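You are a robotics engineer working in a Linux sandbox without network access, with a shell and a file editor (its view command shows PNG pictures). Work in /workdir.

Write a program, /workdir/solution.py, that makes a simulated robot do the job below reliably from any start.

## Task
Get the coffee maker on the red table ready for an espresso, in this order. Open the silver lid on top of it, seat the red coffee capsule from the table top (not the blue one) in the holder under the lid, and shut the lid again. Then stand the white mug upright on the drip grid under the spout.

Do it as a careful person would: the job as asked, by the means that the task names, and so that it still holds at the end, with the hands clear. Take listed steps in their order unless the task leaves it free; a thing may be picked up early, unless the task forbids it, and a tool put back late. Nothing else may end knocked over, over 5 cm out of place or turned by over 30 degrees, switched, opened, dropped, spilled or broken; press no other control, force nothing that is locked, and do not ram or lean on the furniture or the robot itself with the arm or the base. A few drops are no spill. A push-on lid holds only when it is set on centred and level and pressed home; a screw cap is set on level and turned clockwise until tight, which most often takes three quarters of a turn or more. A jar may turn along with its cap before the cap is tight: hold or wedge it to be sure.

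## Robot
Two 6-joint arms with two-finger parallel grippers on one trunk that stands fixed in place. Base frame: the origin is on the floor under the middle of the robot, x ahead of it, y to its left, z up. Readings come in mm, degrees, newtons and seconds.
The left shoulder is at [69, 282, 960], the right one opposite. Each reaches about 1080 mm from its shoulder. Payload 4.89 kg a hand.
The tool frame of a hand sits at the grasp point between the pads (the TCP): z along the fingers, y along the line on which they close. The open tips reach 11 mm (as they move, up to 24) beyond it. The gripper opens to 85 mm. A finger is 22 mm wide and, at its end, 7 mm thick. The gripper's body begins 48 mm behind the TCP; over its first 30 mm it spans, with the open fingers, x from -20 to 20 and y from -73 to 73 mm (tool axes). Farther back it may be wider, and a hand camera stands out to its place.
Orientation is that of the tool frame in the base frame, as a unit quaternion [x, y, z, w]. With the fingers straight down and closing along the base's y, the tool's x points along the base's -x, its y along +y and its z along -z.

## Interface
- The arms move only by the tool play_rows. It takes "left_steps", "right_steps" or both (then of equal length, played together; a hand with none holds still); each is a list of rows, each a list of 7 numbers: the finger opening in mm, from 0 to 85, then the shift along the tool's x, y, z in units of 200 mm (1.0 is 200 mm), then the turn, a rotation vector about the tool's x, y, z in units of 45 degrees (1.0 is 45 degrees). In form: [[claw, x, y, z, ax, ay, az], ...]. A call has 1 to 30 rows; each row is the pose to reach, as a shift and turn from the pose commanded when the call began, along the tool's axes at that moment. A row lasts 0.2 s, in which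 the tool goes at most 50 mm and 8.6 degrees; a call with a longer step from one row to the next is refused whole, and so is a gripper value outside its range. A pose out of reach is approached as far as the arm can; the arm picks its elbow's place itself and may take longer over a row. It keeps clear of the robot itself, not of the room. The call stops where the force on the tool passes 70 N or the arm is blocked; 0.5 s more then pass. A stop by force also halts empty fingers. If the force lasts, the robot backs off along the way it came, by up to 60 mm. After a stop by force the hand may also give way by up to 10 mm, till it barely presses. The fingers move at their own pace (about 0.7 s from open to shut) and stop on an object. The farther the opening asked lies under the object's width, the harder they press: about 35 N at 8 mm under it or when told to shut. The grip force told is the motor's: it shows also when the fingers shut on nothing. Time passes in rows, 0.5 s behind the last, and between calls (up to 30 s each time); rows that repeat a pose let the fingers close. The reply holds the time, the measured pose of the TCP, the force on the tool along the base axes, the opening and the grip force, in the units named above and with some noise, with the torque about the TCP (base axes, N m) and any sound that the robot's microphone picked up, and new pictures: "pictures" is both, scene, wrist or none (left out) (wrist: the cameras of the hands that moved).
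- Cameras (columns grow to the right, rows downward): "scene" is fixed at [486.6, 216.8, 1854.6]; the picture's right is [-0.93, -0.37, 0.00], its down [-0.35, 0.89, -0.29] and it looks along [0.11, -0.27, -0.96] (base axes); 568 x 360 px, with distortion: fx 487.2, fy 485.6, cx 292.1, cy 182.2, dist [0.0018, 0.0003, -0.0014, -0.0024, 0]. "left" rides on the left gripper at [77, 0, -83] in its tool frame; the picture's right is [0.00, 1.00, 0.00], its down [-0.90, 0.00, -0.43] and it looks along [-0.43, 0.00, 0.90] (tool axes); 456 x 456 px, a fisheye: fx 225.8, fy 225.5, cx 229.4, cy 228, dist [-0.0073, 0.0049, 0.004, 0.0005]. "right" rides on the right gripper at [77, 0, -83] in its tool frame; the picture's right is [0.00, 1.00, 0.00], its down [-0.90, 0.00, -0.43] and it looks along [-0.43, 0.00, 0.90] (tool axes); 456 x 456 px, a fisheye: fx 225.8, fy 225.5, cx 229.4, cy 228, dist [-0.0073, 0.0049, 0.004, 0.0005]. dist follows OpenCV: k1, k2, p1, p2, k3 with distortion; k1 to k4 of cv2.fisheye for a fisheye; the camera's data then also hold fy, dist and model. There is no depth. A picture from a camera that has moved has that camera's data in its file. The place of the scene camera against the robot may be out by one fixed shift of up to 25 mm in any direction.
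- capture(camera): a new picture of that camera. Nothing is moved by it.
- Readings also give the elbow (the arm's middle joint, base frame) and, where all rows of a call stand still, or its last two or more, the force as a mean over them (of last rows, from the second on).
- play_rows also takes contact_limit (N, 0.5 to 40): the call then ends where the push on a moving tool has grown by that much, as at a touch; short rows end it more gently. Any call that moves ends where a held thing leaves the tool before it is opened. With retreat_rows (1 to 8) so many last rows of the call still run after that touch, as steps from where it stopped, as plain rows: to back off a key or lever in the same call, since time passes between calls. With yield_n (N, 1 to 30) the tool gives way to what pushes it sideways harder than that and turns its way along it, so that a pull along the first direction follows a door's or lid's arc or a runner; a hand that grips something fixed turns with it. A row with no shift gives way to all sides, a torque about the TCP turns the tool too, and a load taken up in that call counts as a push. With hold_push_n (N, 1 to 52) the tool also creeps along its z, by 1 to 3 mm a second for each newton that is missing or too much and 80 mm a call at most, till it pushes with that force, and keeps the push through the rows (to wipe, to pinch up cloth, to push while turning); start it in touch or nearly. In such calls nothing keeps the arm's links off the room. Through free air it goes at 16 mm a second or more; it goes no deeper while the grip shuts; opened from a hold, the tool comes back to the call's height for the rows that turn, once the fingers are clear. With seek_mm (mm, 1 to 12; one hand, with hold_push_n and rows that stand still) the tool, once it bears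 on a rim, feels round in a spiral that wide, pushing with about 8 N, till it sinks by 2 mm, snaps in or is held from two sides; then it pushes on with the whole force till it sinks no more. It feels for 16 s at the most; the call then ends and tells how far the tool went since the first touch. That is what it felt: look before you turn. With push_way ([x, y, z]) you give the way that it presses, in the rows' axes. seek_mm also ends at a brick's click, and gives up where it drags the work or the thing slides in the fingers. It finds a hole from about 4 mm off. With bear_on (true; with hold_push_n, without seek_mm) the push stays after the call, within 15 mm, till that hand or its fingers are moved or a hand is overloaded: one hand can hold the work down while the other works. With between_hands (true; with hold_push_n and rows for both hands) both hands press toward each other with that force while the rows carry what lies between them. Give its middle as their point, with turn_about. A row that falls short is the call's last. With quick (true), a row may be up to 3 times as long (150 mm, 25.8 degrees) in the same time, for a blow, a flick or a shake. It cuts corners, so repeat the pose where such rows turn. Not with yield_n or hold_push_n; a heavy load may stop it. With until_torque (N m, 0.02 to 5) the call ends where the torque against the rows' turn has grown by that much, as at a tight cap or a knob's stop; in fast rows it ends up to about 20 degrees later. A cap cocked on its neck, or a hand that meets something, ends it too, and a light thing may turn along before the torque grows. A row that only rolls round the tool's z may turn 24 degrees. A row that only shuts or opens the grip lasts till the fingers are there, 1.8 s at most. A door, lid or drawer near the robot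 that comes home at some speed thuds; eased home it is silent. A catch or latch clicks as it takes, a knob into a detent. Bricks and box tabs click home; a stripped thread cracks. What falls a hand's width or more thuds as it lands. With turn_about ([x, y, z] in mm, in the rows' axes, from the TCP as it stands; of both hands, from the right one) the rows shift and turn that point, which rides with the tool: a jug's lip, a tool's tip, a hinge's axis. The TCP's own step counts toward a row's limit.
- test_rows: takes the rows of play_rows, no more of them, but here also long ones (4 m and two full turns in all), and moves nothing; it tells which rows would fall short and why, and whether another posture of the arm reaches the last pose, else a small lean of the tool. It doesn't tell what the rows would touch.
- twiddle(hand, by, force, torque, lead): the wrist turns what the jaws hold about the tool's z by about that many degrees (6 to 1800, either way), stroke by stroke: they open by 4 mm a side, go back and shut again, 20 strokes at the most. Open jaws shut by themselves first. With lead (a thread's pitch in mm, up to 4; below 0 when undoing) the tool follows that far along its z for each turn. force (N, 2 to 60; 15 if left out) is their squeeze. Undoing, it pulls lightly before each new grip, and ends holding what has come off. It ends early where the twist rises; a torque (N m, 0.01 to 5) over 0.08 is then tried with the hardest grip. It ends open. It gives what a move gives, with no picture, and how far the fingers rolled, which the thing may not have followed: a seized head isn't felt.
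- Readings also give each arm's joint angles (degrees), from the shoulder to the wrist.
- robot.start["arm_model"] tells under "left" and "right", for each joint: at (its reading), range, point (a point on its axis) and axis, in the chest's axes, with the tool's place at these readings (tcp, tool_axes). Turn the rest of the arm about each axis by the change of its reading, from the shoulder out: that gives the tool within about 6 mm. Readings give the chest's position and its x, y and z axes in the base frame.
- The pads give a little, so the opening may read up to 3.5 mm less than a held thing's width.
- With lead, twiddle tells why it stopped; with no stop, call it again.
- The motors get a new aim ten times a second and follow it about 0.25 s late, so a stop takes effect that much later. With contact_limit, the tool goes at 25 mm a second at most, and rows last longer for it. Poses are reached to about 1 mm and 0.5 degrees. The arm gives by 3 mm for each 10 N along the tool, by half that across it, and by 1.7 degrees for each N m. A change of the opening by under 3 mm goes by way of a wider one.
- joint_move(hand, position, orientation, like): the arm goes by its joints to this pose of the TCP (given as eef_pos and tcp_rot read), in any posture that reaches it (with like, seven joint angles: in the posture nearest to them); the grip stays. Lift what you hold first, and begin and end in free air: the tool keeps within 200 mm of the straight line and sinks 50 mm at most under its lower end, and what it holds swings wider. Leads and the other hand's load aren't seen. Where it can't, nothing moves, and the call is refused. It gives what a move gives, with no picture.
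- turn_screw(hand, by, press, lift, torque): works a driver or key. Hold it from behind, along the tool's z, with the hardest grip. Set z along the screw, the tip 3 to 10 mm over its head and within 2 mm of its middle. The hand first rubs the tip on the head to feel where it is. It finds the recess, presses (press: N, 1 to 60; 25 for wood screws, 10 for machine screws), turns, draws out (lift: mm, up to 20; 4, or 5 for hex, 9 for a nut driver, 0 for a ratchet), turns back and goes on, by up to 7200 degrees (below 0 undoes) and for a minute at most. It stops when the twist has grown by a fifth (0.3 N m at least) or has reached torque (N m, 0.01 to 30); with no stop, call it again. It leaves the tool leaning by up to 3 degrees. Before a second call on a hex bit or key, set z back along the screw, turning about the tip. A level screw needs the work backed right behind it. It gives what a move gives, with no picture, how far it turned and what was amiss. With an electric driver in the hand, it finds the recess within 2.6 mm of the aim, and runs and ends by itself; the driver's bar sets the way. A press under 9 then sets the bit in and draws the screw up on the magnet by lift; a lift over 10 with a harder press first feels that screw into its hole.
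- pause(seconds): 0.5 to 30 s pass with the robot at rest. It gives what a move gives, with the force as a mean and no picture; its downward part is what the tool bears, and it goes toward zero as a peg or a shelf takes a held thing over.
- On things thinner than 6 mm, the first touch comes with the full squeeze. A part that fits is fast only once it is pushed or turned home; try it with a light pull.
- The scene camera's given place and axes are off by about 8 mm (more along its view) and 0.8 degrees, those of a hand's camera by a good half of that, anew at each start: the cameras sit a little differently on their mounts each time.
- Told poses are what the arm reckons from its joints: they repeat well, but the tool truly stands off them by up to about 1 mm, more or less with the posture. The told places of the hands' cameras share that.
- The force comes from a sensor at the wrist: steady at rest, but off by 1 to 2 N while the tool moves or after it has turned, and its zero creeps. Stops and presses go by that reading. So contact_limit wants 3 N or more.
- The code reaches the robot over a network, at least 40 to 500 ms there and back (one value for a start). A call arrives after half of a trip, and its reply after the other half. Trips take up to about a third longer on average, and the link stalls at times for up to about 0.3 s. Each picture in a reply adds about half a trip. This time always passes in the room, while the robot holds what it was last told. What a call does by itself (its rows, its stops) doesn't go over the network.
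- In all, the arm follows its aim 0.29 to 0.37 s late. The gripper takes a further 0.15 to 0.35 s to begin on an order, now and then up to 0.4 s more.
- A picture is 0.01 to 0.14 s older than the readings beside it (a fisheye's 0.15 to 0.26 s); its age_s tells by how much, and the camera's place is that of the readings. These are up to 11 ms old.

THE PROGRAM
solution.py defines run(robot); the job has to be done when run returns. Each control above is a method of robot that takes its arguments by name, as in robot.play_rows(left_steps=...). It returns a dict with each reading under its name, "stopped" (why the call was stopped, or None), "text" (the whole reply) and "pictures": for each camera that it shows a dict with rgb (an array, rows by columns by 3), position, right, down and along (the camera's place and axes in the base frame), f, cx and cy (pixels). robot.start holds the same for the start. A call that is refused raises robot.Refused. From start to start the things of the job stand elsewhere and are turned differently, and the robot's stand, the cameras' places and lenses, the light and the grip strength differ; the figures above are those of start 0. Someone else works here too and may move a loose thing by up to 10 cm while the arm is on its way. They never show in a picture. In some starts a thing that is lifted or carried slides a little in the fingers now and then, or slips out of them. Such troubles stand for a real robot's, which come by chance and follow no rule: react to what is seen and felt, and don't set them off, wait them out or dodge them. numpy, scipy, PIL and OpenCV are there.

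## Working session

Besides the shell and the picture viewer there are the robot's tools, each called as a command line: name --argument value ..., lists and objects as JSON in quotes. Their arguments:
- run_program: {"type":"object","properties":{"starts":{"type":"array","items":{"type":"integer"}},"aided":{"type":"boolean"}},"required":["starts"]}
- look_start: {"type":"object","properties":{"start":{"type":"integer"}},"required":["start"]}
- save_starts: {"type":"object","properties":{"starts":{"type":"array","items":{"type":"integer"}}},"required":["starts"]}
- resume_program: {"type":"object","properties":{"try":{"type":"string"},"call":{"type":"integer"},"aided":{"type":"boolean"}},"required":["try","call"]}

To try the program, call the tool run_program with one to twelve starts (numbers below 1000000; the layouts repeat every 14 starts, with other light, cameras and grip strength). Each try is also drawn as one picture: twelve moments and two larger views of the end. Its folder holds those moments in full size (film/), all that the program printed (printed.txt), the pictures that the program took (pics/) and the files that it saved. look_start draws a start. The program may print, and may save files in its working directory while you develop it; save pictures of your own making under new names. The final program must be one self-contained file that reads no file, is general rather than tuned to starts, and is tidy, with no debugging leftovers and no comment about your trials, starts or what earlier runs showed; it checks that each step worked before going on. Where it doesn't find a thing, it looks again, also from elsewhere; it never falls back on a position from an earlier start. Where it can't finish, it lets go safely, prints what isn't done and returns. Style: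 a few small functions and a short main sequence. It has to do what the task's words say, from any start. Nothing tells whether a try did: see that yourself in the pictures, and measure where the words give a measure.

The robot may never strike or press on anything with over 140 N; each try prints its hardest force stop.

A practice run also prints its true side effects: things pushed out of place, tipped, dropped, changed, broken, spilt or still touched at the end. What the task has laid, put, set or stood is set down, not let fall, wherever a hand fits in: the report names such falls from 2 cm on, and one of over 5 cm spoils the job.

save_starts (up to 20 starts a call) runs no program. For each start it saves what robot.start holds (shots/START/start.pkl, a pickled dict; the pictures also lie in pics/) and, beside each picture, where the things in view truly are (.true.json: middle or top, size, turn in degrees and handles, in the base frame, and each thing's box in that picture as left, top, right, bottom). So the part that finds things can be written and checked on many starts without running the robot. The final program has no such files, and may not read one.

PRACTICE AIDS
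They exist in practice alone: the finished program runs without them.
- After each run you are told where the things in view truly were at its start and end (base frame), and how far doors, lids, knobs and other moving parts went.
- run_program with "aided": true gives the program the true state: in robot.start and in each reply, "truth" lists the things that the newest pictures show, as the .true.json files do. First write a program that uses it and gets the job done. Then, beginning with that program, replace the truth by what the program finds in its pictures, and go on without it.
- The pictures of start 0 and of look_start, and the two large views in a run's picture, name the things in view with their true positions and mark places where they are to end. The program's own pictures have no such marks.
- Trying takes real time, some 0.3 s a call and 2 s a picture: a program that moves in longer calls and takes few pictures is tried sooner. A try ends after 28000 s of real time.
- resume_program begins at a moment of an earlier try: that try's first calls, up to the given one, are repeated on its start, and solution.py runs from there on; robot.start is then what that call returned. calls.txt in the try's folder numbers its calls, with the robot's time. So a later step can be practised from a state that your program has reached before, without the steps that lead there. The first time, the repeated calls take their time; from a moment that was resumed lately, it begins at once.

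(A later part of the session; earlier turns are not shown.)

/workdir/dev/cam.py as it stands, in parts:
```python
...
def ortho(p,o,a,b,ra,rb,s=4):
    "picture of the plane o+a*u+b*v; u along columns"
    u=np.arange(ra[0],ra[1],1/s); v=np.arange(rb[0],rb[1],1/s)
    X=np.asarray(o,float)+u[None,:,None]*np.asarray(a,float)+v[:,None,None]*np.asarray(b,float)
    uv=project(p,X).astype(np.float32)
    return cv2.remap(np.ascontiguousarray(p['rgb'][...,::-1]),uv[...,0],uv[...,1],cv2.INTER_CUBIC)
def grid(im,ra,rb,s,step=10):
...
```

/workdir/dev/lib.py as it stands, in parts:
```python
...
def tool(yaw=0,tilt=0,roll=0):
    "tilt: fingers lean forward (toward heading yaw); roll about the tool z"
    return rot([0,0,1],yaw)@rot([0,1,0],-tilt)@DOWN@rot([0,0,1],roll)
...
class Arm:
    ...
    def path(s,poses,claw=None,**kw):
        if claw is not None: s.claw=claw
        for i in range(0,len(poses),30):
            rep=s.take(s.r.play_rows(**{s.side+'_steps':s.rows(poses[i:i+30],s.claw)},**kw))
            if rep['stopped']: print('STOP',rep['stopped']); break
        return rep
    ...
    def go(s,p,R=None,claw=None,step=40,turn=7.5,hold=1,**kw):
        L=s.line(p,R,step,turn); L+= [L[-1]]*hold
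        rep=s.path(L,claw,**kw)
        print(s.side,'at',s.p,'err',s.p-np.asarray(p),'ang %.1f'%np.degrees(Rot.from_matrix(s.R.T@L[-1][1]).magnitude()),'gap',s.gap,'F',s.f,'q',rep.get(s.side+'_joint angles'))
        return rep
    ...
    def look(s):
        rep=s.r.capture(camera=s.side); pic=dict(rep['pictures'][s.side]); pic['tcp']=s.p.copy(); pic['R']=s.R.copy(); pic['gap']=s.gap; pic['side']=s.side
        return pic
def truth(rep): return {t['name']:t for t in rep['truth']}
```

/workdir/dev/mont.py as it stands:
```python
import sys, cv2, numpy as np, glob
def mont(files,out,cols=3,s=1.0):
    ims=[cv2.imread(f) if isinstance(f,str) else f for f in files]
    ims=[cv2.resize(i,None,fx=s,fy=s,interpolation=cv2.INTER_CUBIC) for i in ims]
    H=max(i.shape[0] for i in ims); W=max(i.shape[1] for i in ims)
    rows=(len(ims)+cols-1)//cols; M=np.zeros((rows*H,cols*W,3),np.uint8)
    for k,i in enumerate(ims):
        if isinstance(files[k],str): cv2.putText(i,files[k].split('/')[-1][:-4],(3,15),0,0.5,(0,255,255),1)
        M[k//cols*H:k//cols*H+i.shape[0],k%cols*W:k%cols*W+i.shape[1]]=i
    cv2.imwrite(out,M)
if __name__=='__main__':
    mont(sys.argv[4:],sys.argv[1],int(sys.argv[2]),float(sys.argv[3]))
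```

View /workdir/v/a.png

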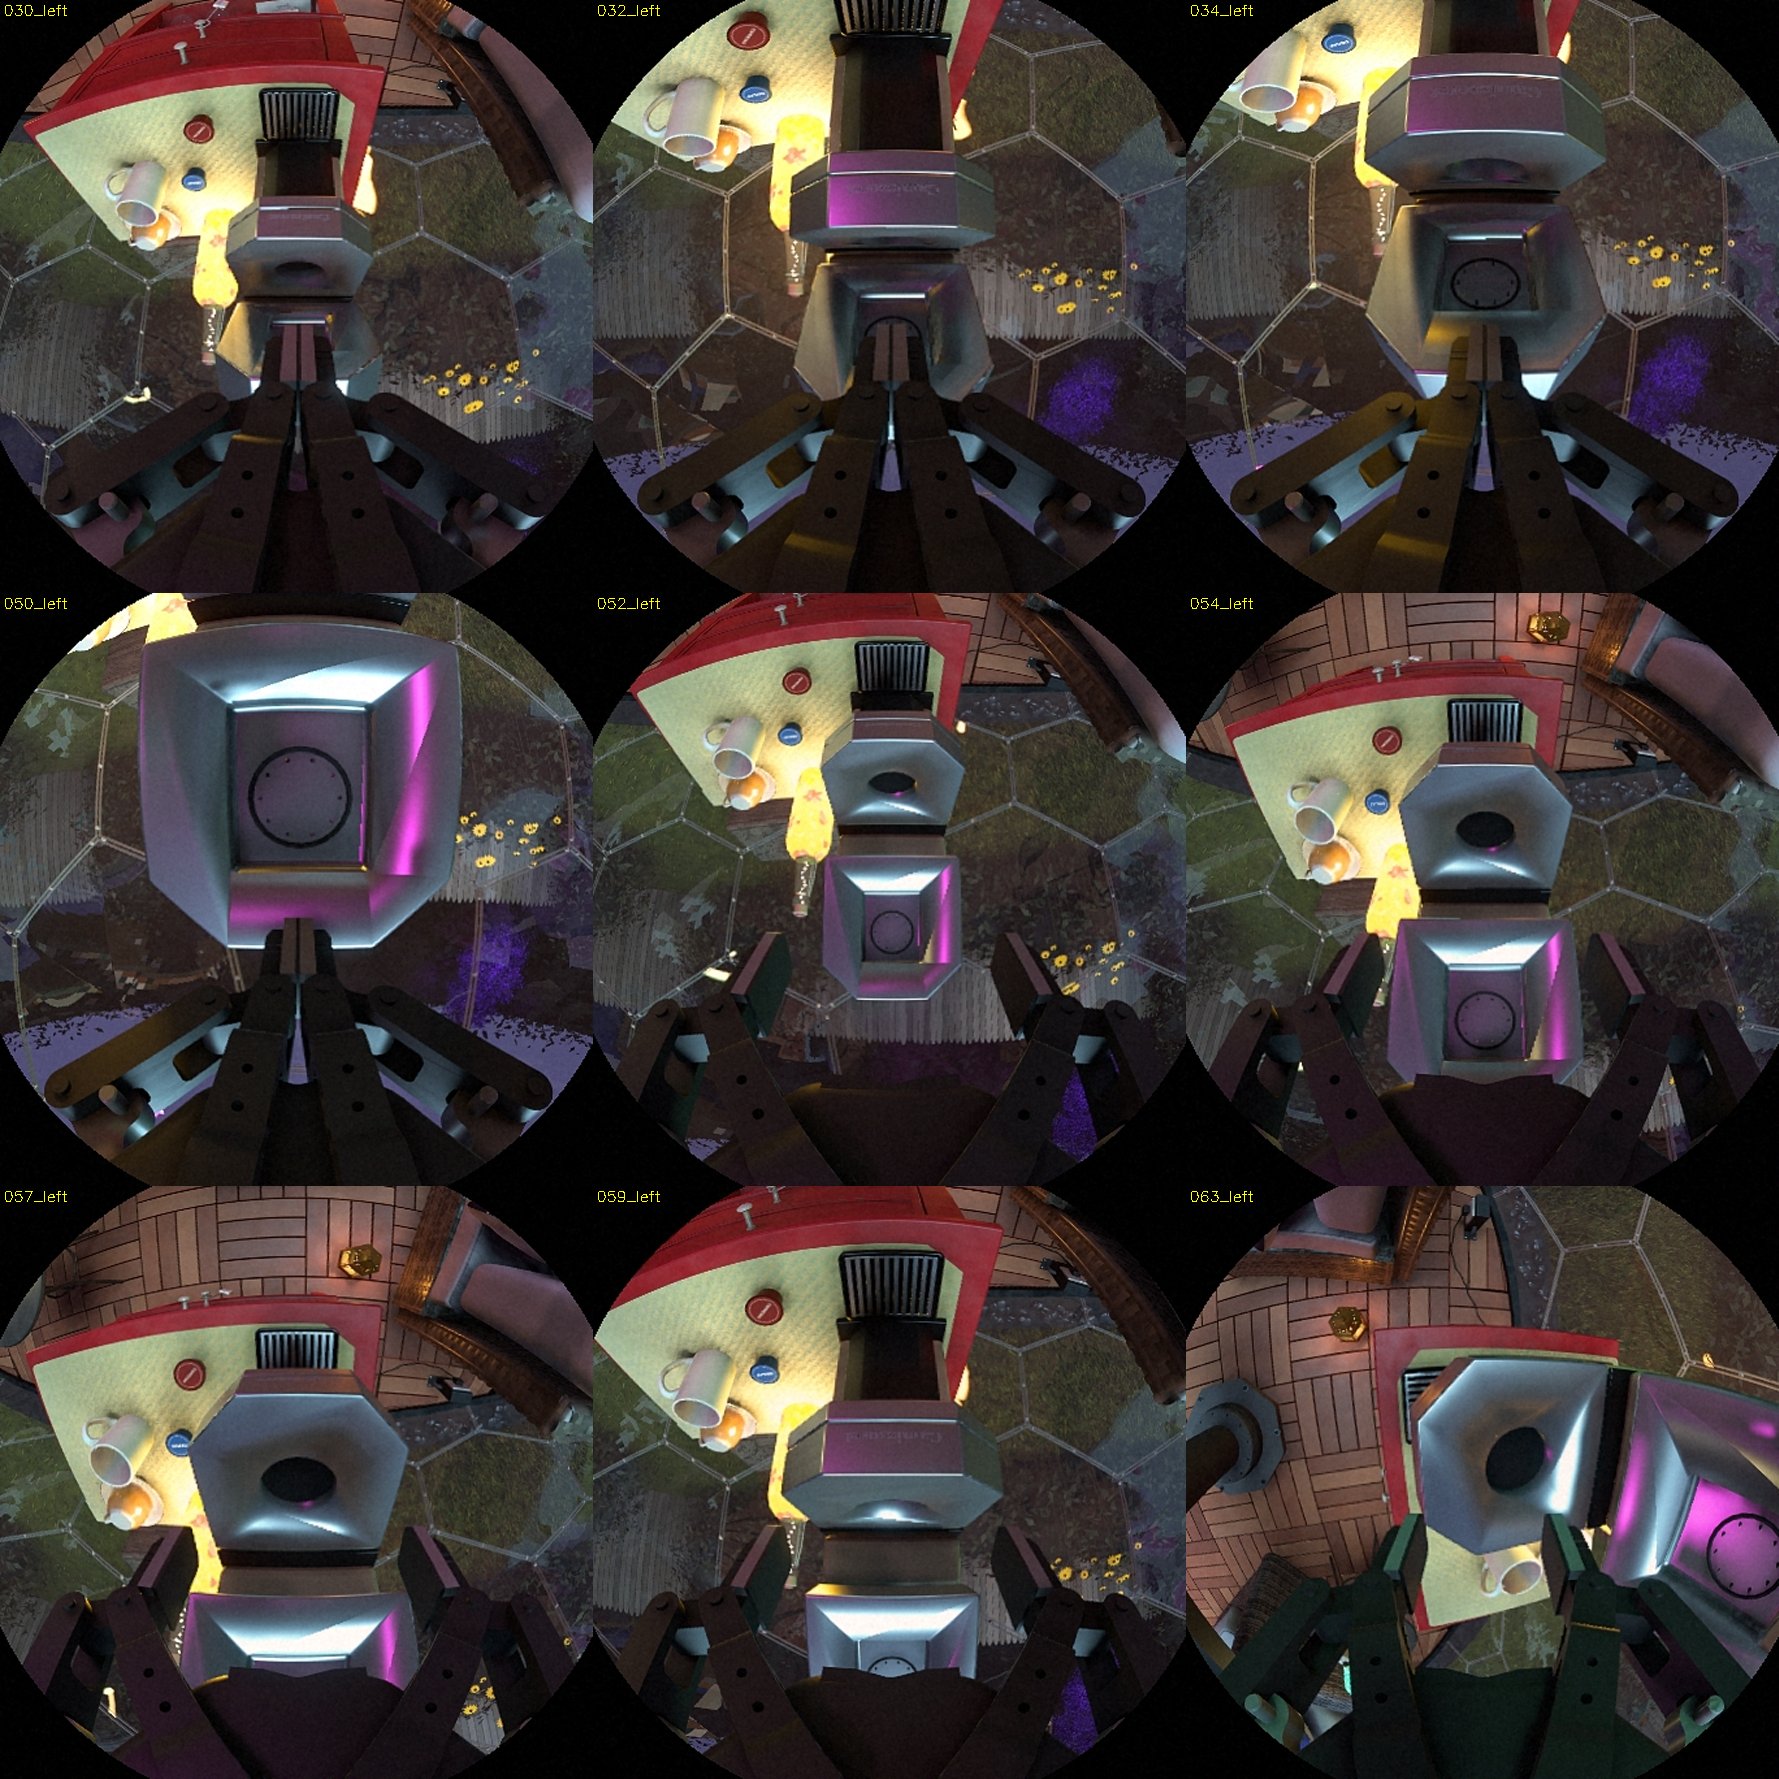

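```bash
cd /workdir; cat > dev/t.py <<'EOF'
import sys; sys.path.insert(0,'dev')
from cam import *; from mont import mont
P=pickle.load(open('runs/004_start0/e3.pkl','rb'))
piv=np.array([799,135,1024.])
ims=[grid(ortho(P[i],piv+[0,0,-52],[1,0,0],[0,-1,0],(-150,10),(-70,70),4),(-150,10),(-70,70),4) for i in (4,5,6,8)]
P=pickle.load(open('runs/002_start2/e1.pkl','rb'))
ims+=[grid(ortho(P[13],[735,-10,721],[0,1,0],[0,0,-1],(-40,40),(-50,20),8),(-40,40),(-50,20),8)]
ims+=[grid(ortho(P[11],[735,-10,747],[0,1,0],[1,0,0],(-40,40),(-35,35),8),(-40,40),(-35,35),8)]
ims+=[grid(ortho(P[14],[756,-217,721],[0,1,0],[0,0,-1],(-80,80),(-120,20),4),(-80,80),(-120,20),4)]
ims+=[grid(ortho(P[12],[756,-217,817],[0,1,0],[1,0,0],(-80,80),(-50,90),4),(-80,80),(-50,90),4)]
P=pickle.load(open('runs/003_start0/e2.pkl','rb'))
ims+=[cv2.resize(P[3]['rgb'][70:210,40:200,::-1],None,fx=4,fy=4,interpolation=cv2.INTER_CUBIC)]
mont(ims,'v/a.png',3)
EOF
python3 dev/t.py
```

```text
(no output)
```

View /workdir/v/a.png

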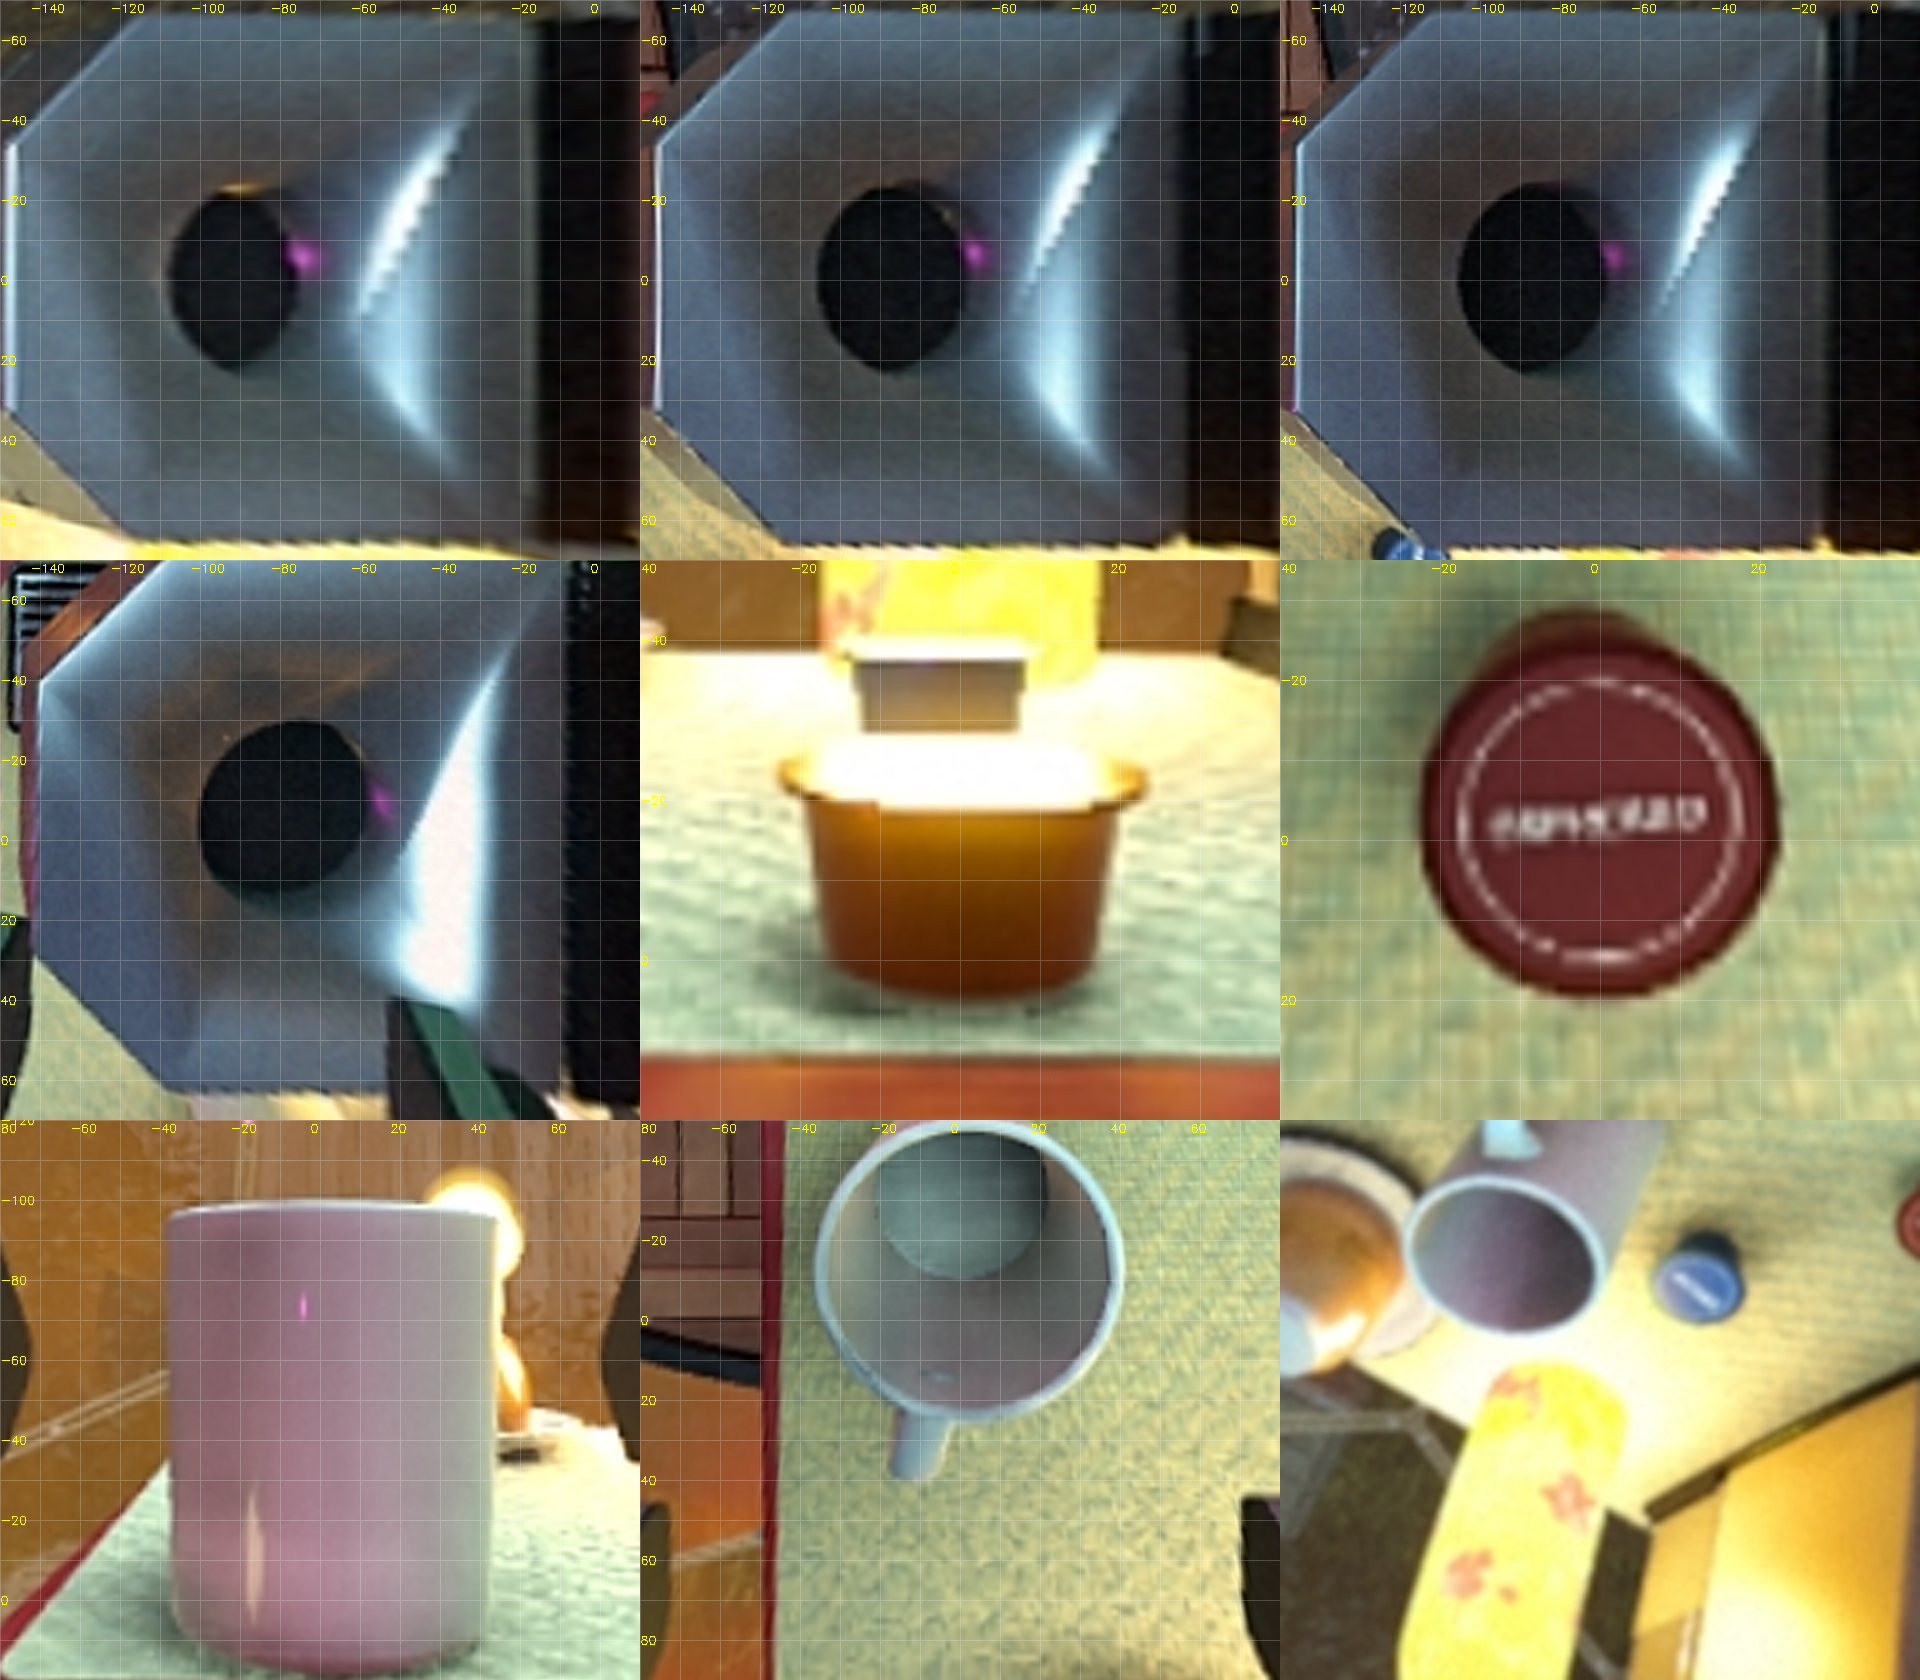

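```bash
cd /workdir; cat > dev/e4.py <<'EOF'
def run(robot):
    T=truth(robot.start); piv=np.array(T['coffee maker lid']['pivot']); m=np.array(T['mug']['centre'])
    L=Arm(robot,'left'); R=Arm(robot,'right'); pics=[]
    L.go([560,120,1150],tool(0,0,-90)); 
    R.go([560,-50,1030],tool(90,90,0)); pics.append(R.look())
    L.go([560,120,1150],tool(0,0,0),claw=47); pics.append(R.look())
    L.go([560,120,1150],tool(0,0,90),claw=0); pics.append(R.look())
    L.go([560,120,1250],tool(0,0,0),claw=85); 
    L.go([450,350,1200],tool(0,0))
    R.go(piv+[-220,-150,-100],tool(50,50)); pics.append(R.look())
    R.go(piv+[-90,-130,-190],tool(80,55)); pics.append(R.look())
    R.go(piv+[-150,-90,-190],tool(50,55)); pics.append(R.look())
    R.go(piv+[-190,0,-190],tool(0,55)); pics.append(R.look())
    R.go(piv+[-220,-150,-50],tool(30,30)); 
    R.go(m+[0,130,90],tool(0,20)); pics.append(R.look())
    R.go(m+[0,-100,90],tool(90,45)); pics.append(R.look())
    pickle.dump(pics,open('e4.pkl','wb'))
EOF
cat dev/lib.py dev/e4.py > solution.py
```

```text
(no output)
```

run_program --starts '[9]' --aided true

```text
start 9: the program ran to its end; ended at 41 s after 22 calls; force stops 0; side effects: none; picture: runs/005_start9/film.png
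truly, at the start (base frame, mm): coffee maker lid middle [778.0, 185.0, 1003.0], turned to -0.0 degrees (shut 0.0, open 100.0); coffee capsule middle [735.0, 45.0, 734.0], turned 34.0 degrees; mug middle [770.0, -104.0, 769.0], turned 3.0 degrees; coffee maker cup stand top [758.0, 184.0, 732.0], turned -90.0 degrees
truly, at the end (base frame, mm): coffee maker lid middle [778.0, 185.0, 1003.0], turned to -0.0 degrees (shut 0.0, open 100.0); coffee capsule middle [735.0, 45.0, 734.0], turned 34.0 degrees; mug middle [776.0, -92.0, 769.0], turned 17.0 degrees; coffee maker cup stand top [758.0, 184.0, 732.0], turned -90.0 degrees; coffee capsule middle [880.0, 0.0, 735.0], turned -90.0 degrees; coffee cup middle [1021.0, -166.0, 762.0], turned -68.0 degrees; woven table mat middle [904.0, -26.0, 698.0], turned -90.0 degrees; saucer middle [1015.0, -150.0, 731.0], turned -90.0 degrees; upper red drawer middle [844.0, 0.0, 599.0], slid to 0.0 (shut 0.0, open 240.0); yellow bottle lamp middle [1034.0, 20.0, 878.0], turned -70.0 degrees; yellow bottle lamp button middle [1034.0, 21.0, 1035.0], slid to -0.0 (shut 0.0, open 2.0); capsule coffee maker middle [886.0, 184.0, 873.0], turned -90.0 degrees; drip grid middle [759.0, 184.0, 729.0], turned -90.0 degrees; drip pan middle [759.0, 184.0, 727.0], turned -90.0 degrees; lungo button middle [944.0, 155.0, 1028.0], slid to -0.0 (shut 0.0, open 2.0); lower red drawer middle [844.0, 0.0, 474.0], slid to 0.0 (shut 0.0, open 240.0)
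truly, parts that move: coffee maker lid turns from 0 (shut) to 100 (open) degrees: -0 at the start, -0 to -0 on the way, -0 at the end; lungo button slides from 0 (shut) to 2 (open) mm: -0 at the start, -0 to -0 on the way, -0 at the end; espresso button slides from 0 (shut) to 2 (open) mm: -0 at the start, -0 to -0 on the way, -0 at the end; upper red drawer slides from 0 (shut) to 240 (open) mm: 0 at the start, 0 to 0 on the way, 0 at the end; yellow bottle lamp button slides from 0 (shut) to 2 (open) mm: -0 at the start, -0 to -0 on the way, -0 at the end; lower red drawer slides from 0 (shut) to 240 (open) mm: 0 at the start, 0 to 0 on the way, 0 at the end
left at [ 559.5  119.7 1150.1] err [-0.5 -0.3  0.1] ang 0.3 gap 85.1 F [-4.3  5.2 -3.1] q [17.8, 10.4, 0.0, 77.5, 87.7, 90.2, 107.9]
right at [ 556.5  -51.2 1035. ] err [-3.5 -1.2  5. ] ang 2.5 gap 85.1 F [-2.2  2.5  2.4] q [-0.8, 29.6, 0.0, 120.9, 182.0, 1.4, -57.1]
left at [ 560.2  120.2 1150.4] err [0.2 0.2 0.4] ang 0.3 gap 47.2 F [-0.2  0.4  0.3] q [17.6, 10.3, 0.0, 77.6, 87.8, 89.9, 17.4]
left at [ 560.2  120.2 1149.9] err [ 0.2  0.2 -0.1] ang 0.2 gap 0.0 F [ 3.5 -4.8  3.2] q [17.6, 10.2, 0.0, 77.8, 88.1, 89.9, -72.2]
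left at [ 559.8  120.4 1249.3] err [-0.2  0.4 -0.7] ang 0.6 gap 84.8 F [-0.5 -0.3  0.1] q [17.8, 12.4, 0.0, 60.5, 73.2, 90.3, 17.4]
left at [ 448.4  348.8 1199.8] err [-1.6 -1.2 -0.2] ang 0.2 gap 84.8 F [-0.4 -0.6  0.3] q [-9.6, -15.6, 0.0, 94.9, 79.4, 89.8, -9.6]
right at [625.3  34.7 924.2] err [ 0.3 -0.3  0.2] ang 0.2 gap 85.1 F [-0.3  1.2  1.3] q [20.8, 31.8, 0.0, 111.4, 189.4, 67.9, -19.9]
right at [754.5  56.1 835.6] err [-0.5  1.1  1.6] ang 0.9 gap 85.1 F [-2.6  1.4  6.8] q [12.4, 53.9, 0.0, 82.0, 164.4, 41.7, -54.3]
right at [695.   94.3 833.6] err [ 0.  -0.7 -0.4] ang 0.9 gap 85.1 F [-0.4  1.6  1. ] q [22.8, 52.0, 0.0, 95.2, 199.1, 67.1, -16.1]
right at [654.9 184.9 833.2] err [-0.1 -0.1 -0.8] ang 0.0 gap 85.1 F [ 0.1  1.7 -1.1] q [46.1, 58.8, 0.0, 76.4, 180.0, 126.1, 30.8]
right at [623.8  34.8 974.7] err [-1.2 -0.2  0.7] ang 0.3 gap 85.1 F [0.1 1.1 0.4] q [28.0, 24.3, 0.0, 98.8, 153.3, 89.2, -1.8]
right at [769.6  26.3 858.1] err [-0.4  0.3 -0.9] ang 0.2 gap 85.1 F [-0.3  0.5 -0.6] q [25.4, 48.5, 0.0, 70.0, 136.7, 98.3, 24.1]
right at [ 771.1 -204.2  859.4] err [ 1.1 -0.2  0.4] ang 0.4 gap 85.1 F [-0.9  1.8  2.7] q [-7.3, 42.2, 0.0, 84.1, 118.7, 45.2, -100.3]
```

```bash
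cd /workdir; python3 dev/mont.py v/a.png 3 1.3 $(ls runs/005_start9/pics/*right.png | tail -n 9)
```

```text
(no output)
```

View /workdir/v/a.png

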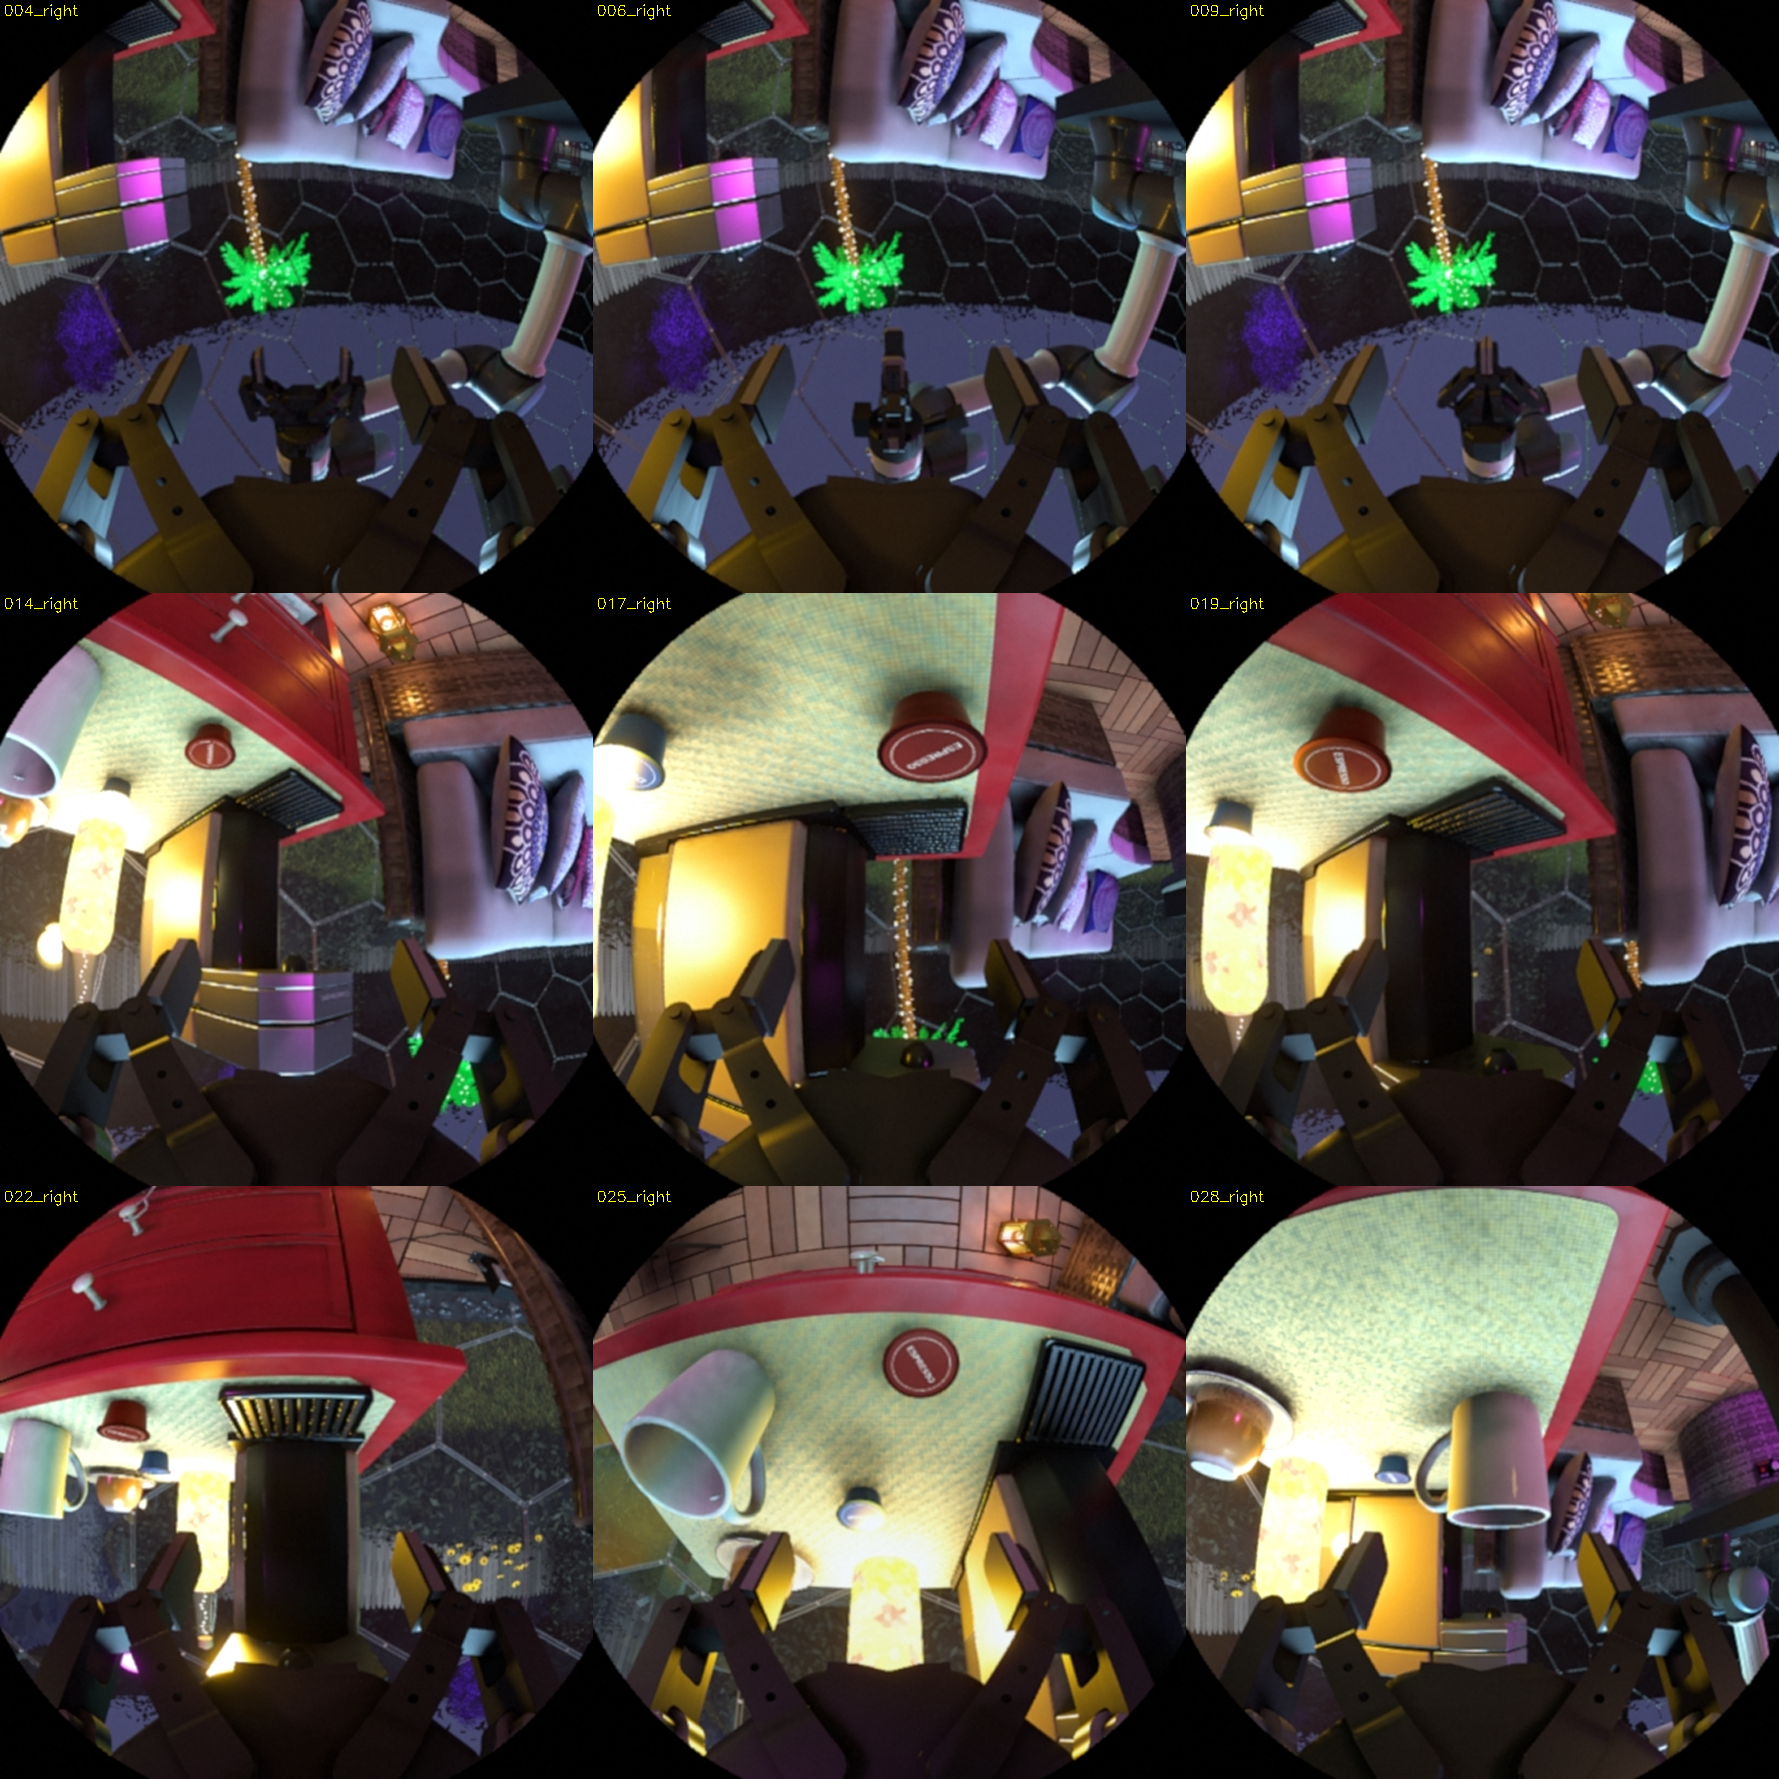

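```bash
cd /workdir; cat > dev/t.py <<'EOF'
import sys; sys.path.insert(0,'dev')
from cam import *; from mont import mont
P=pickle.load(open('runs/005_start9/e4.pkl','rb'))
piv=np.array([845,185,1024.])
def G(p,o,a,b,ra,rb,s,gam=1): 
    im=ortho(p,o,a,b,ra,rb,s); im=(255*(im/255.)**gam).astype(np.uint8); return grid(im,ra,rb,s)
ims=[G(P[i],[560,120,1150],[1,0,0],[0,0,-1],(-110,110),(-170,40),3,.5) for i in (0,1,2)]
ims+=[G(P[i],piv+[0,0,-292],[1,0,0],[0,-1,0],(-170,50),(-100,110),3,.5) for i in (4,7)]
ims+=[G(P[4],piv+[0,0,-292],[1,0,0],[0,0,-1],(-170,50),(-210,10),3,.5)]
ims+=[G(P[8],[770,-89,721],[1,0,0],[0,0,-1],(-70,110),(-120,20),3.5,1)]
ims+=[G(P[6],piv+[-30,0,-292],[0,1,0],[0,0,-1],(-110,110),(-210,10),3,.4)]
ims+=[G(P[5],piv+[0,0,-292],[1,0,0],[0,-1,0],(-170,50),(-100,110),3,.5)]
mont(ims,'v/a.png',3)
EOF
python3 dev/t.py
```

```text
(no output)
```

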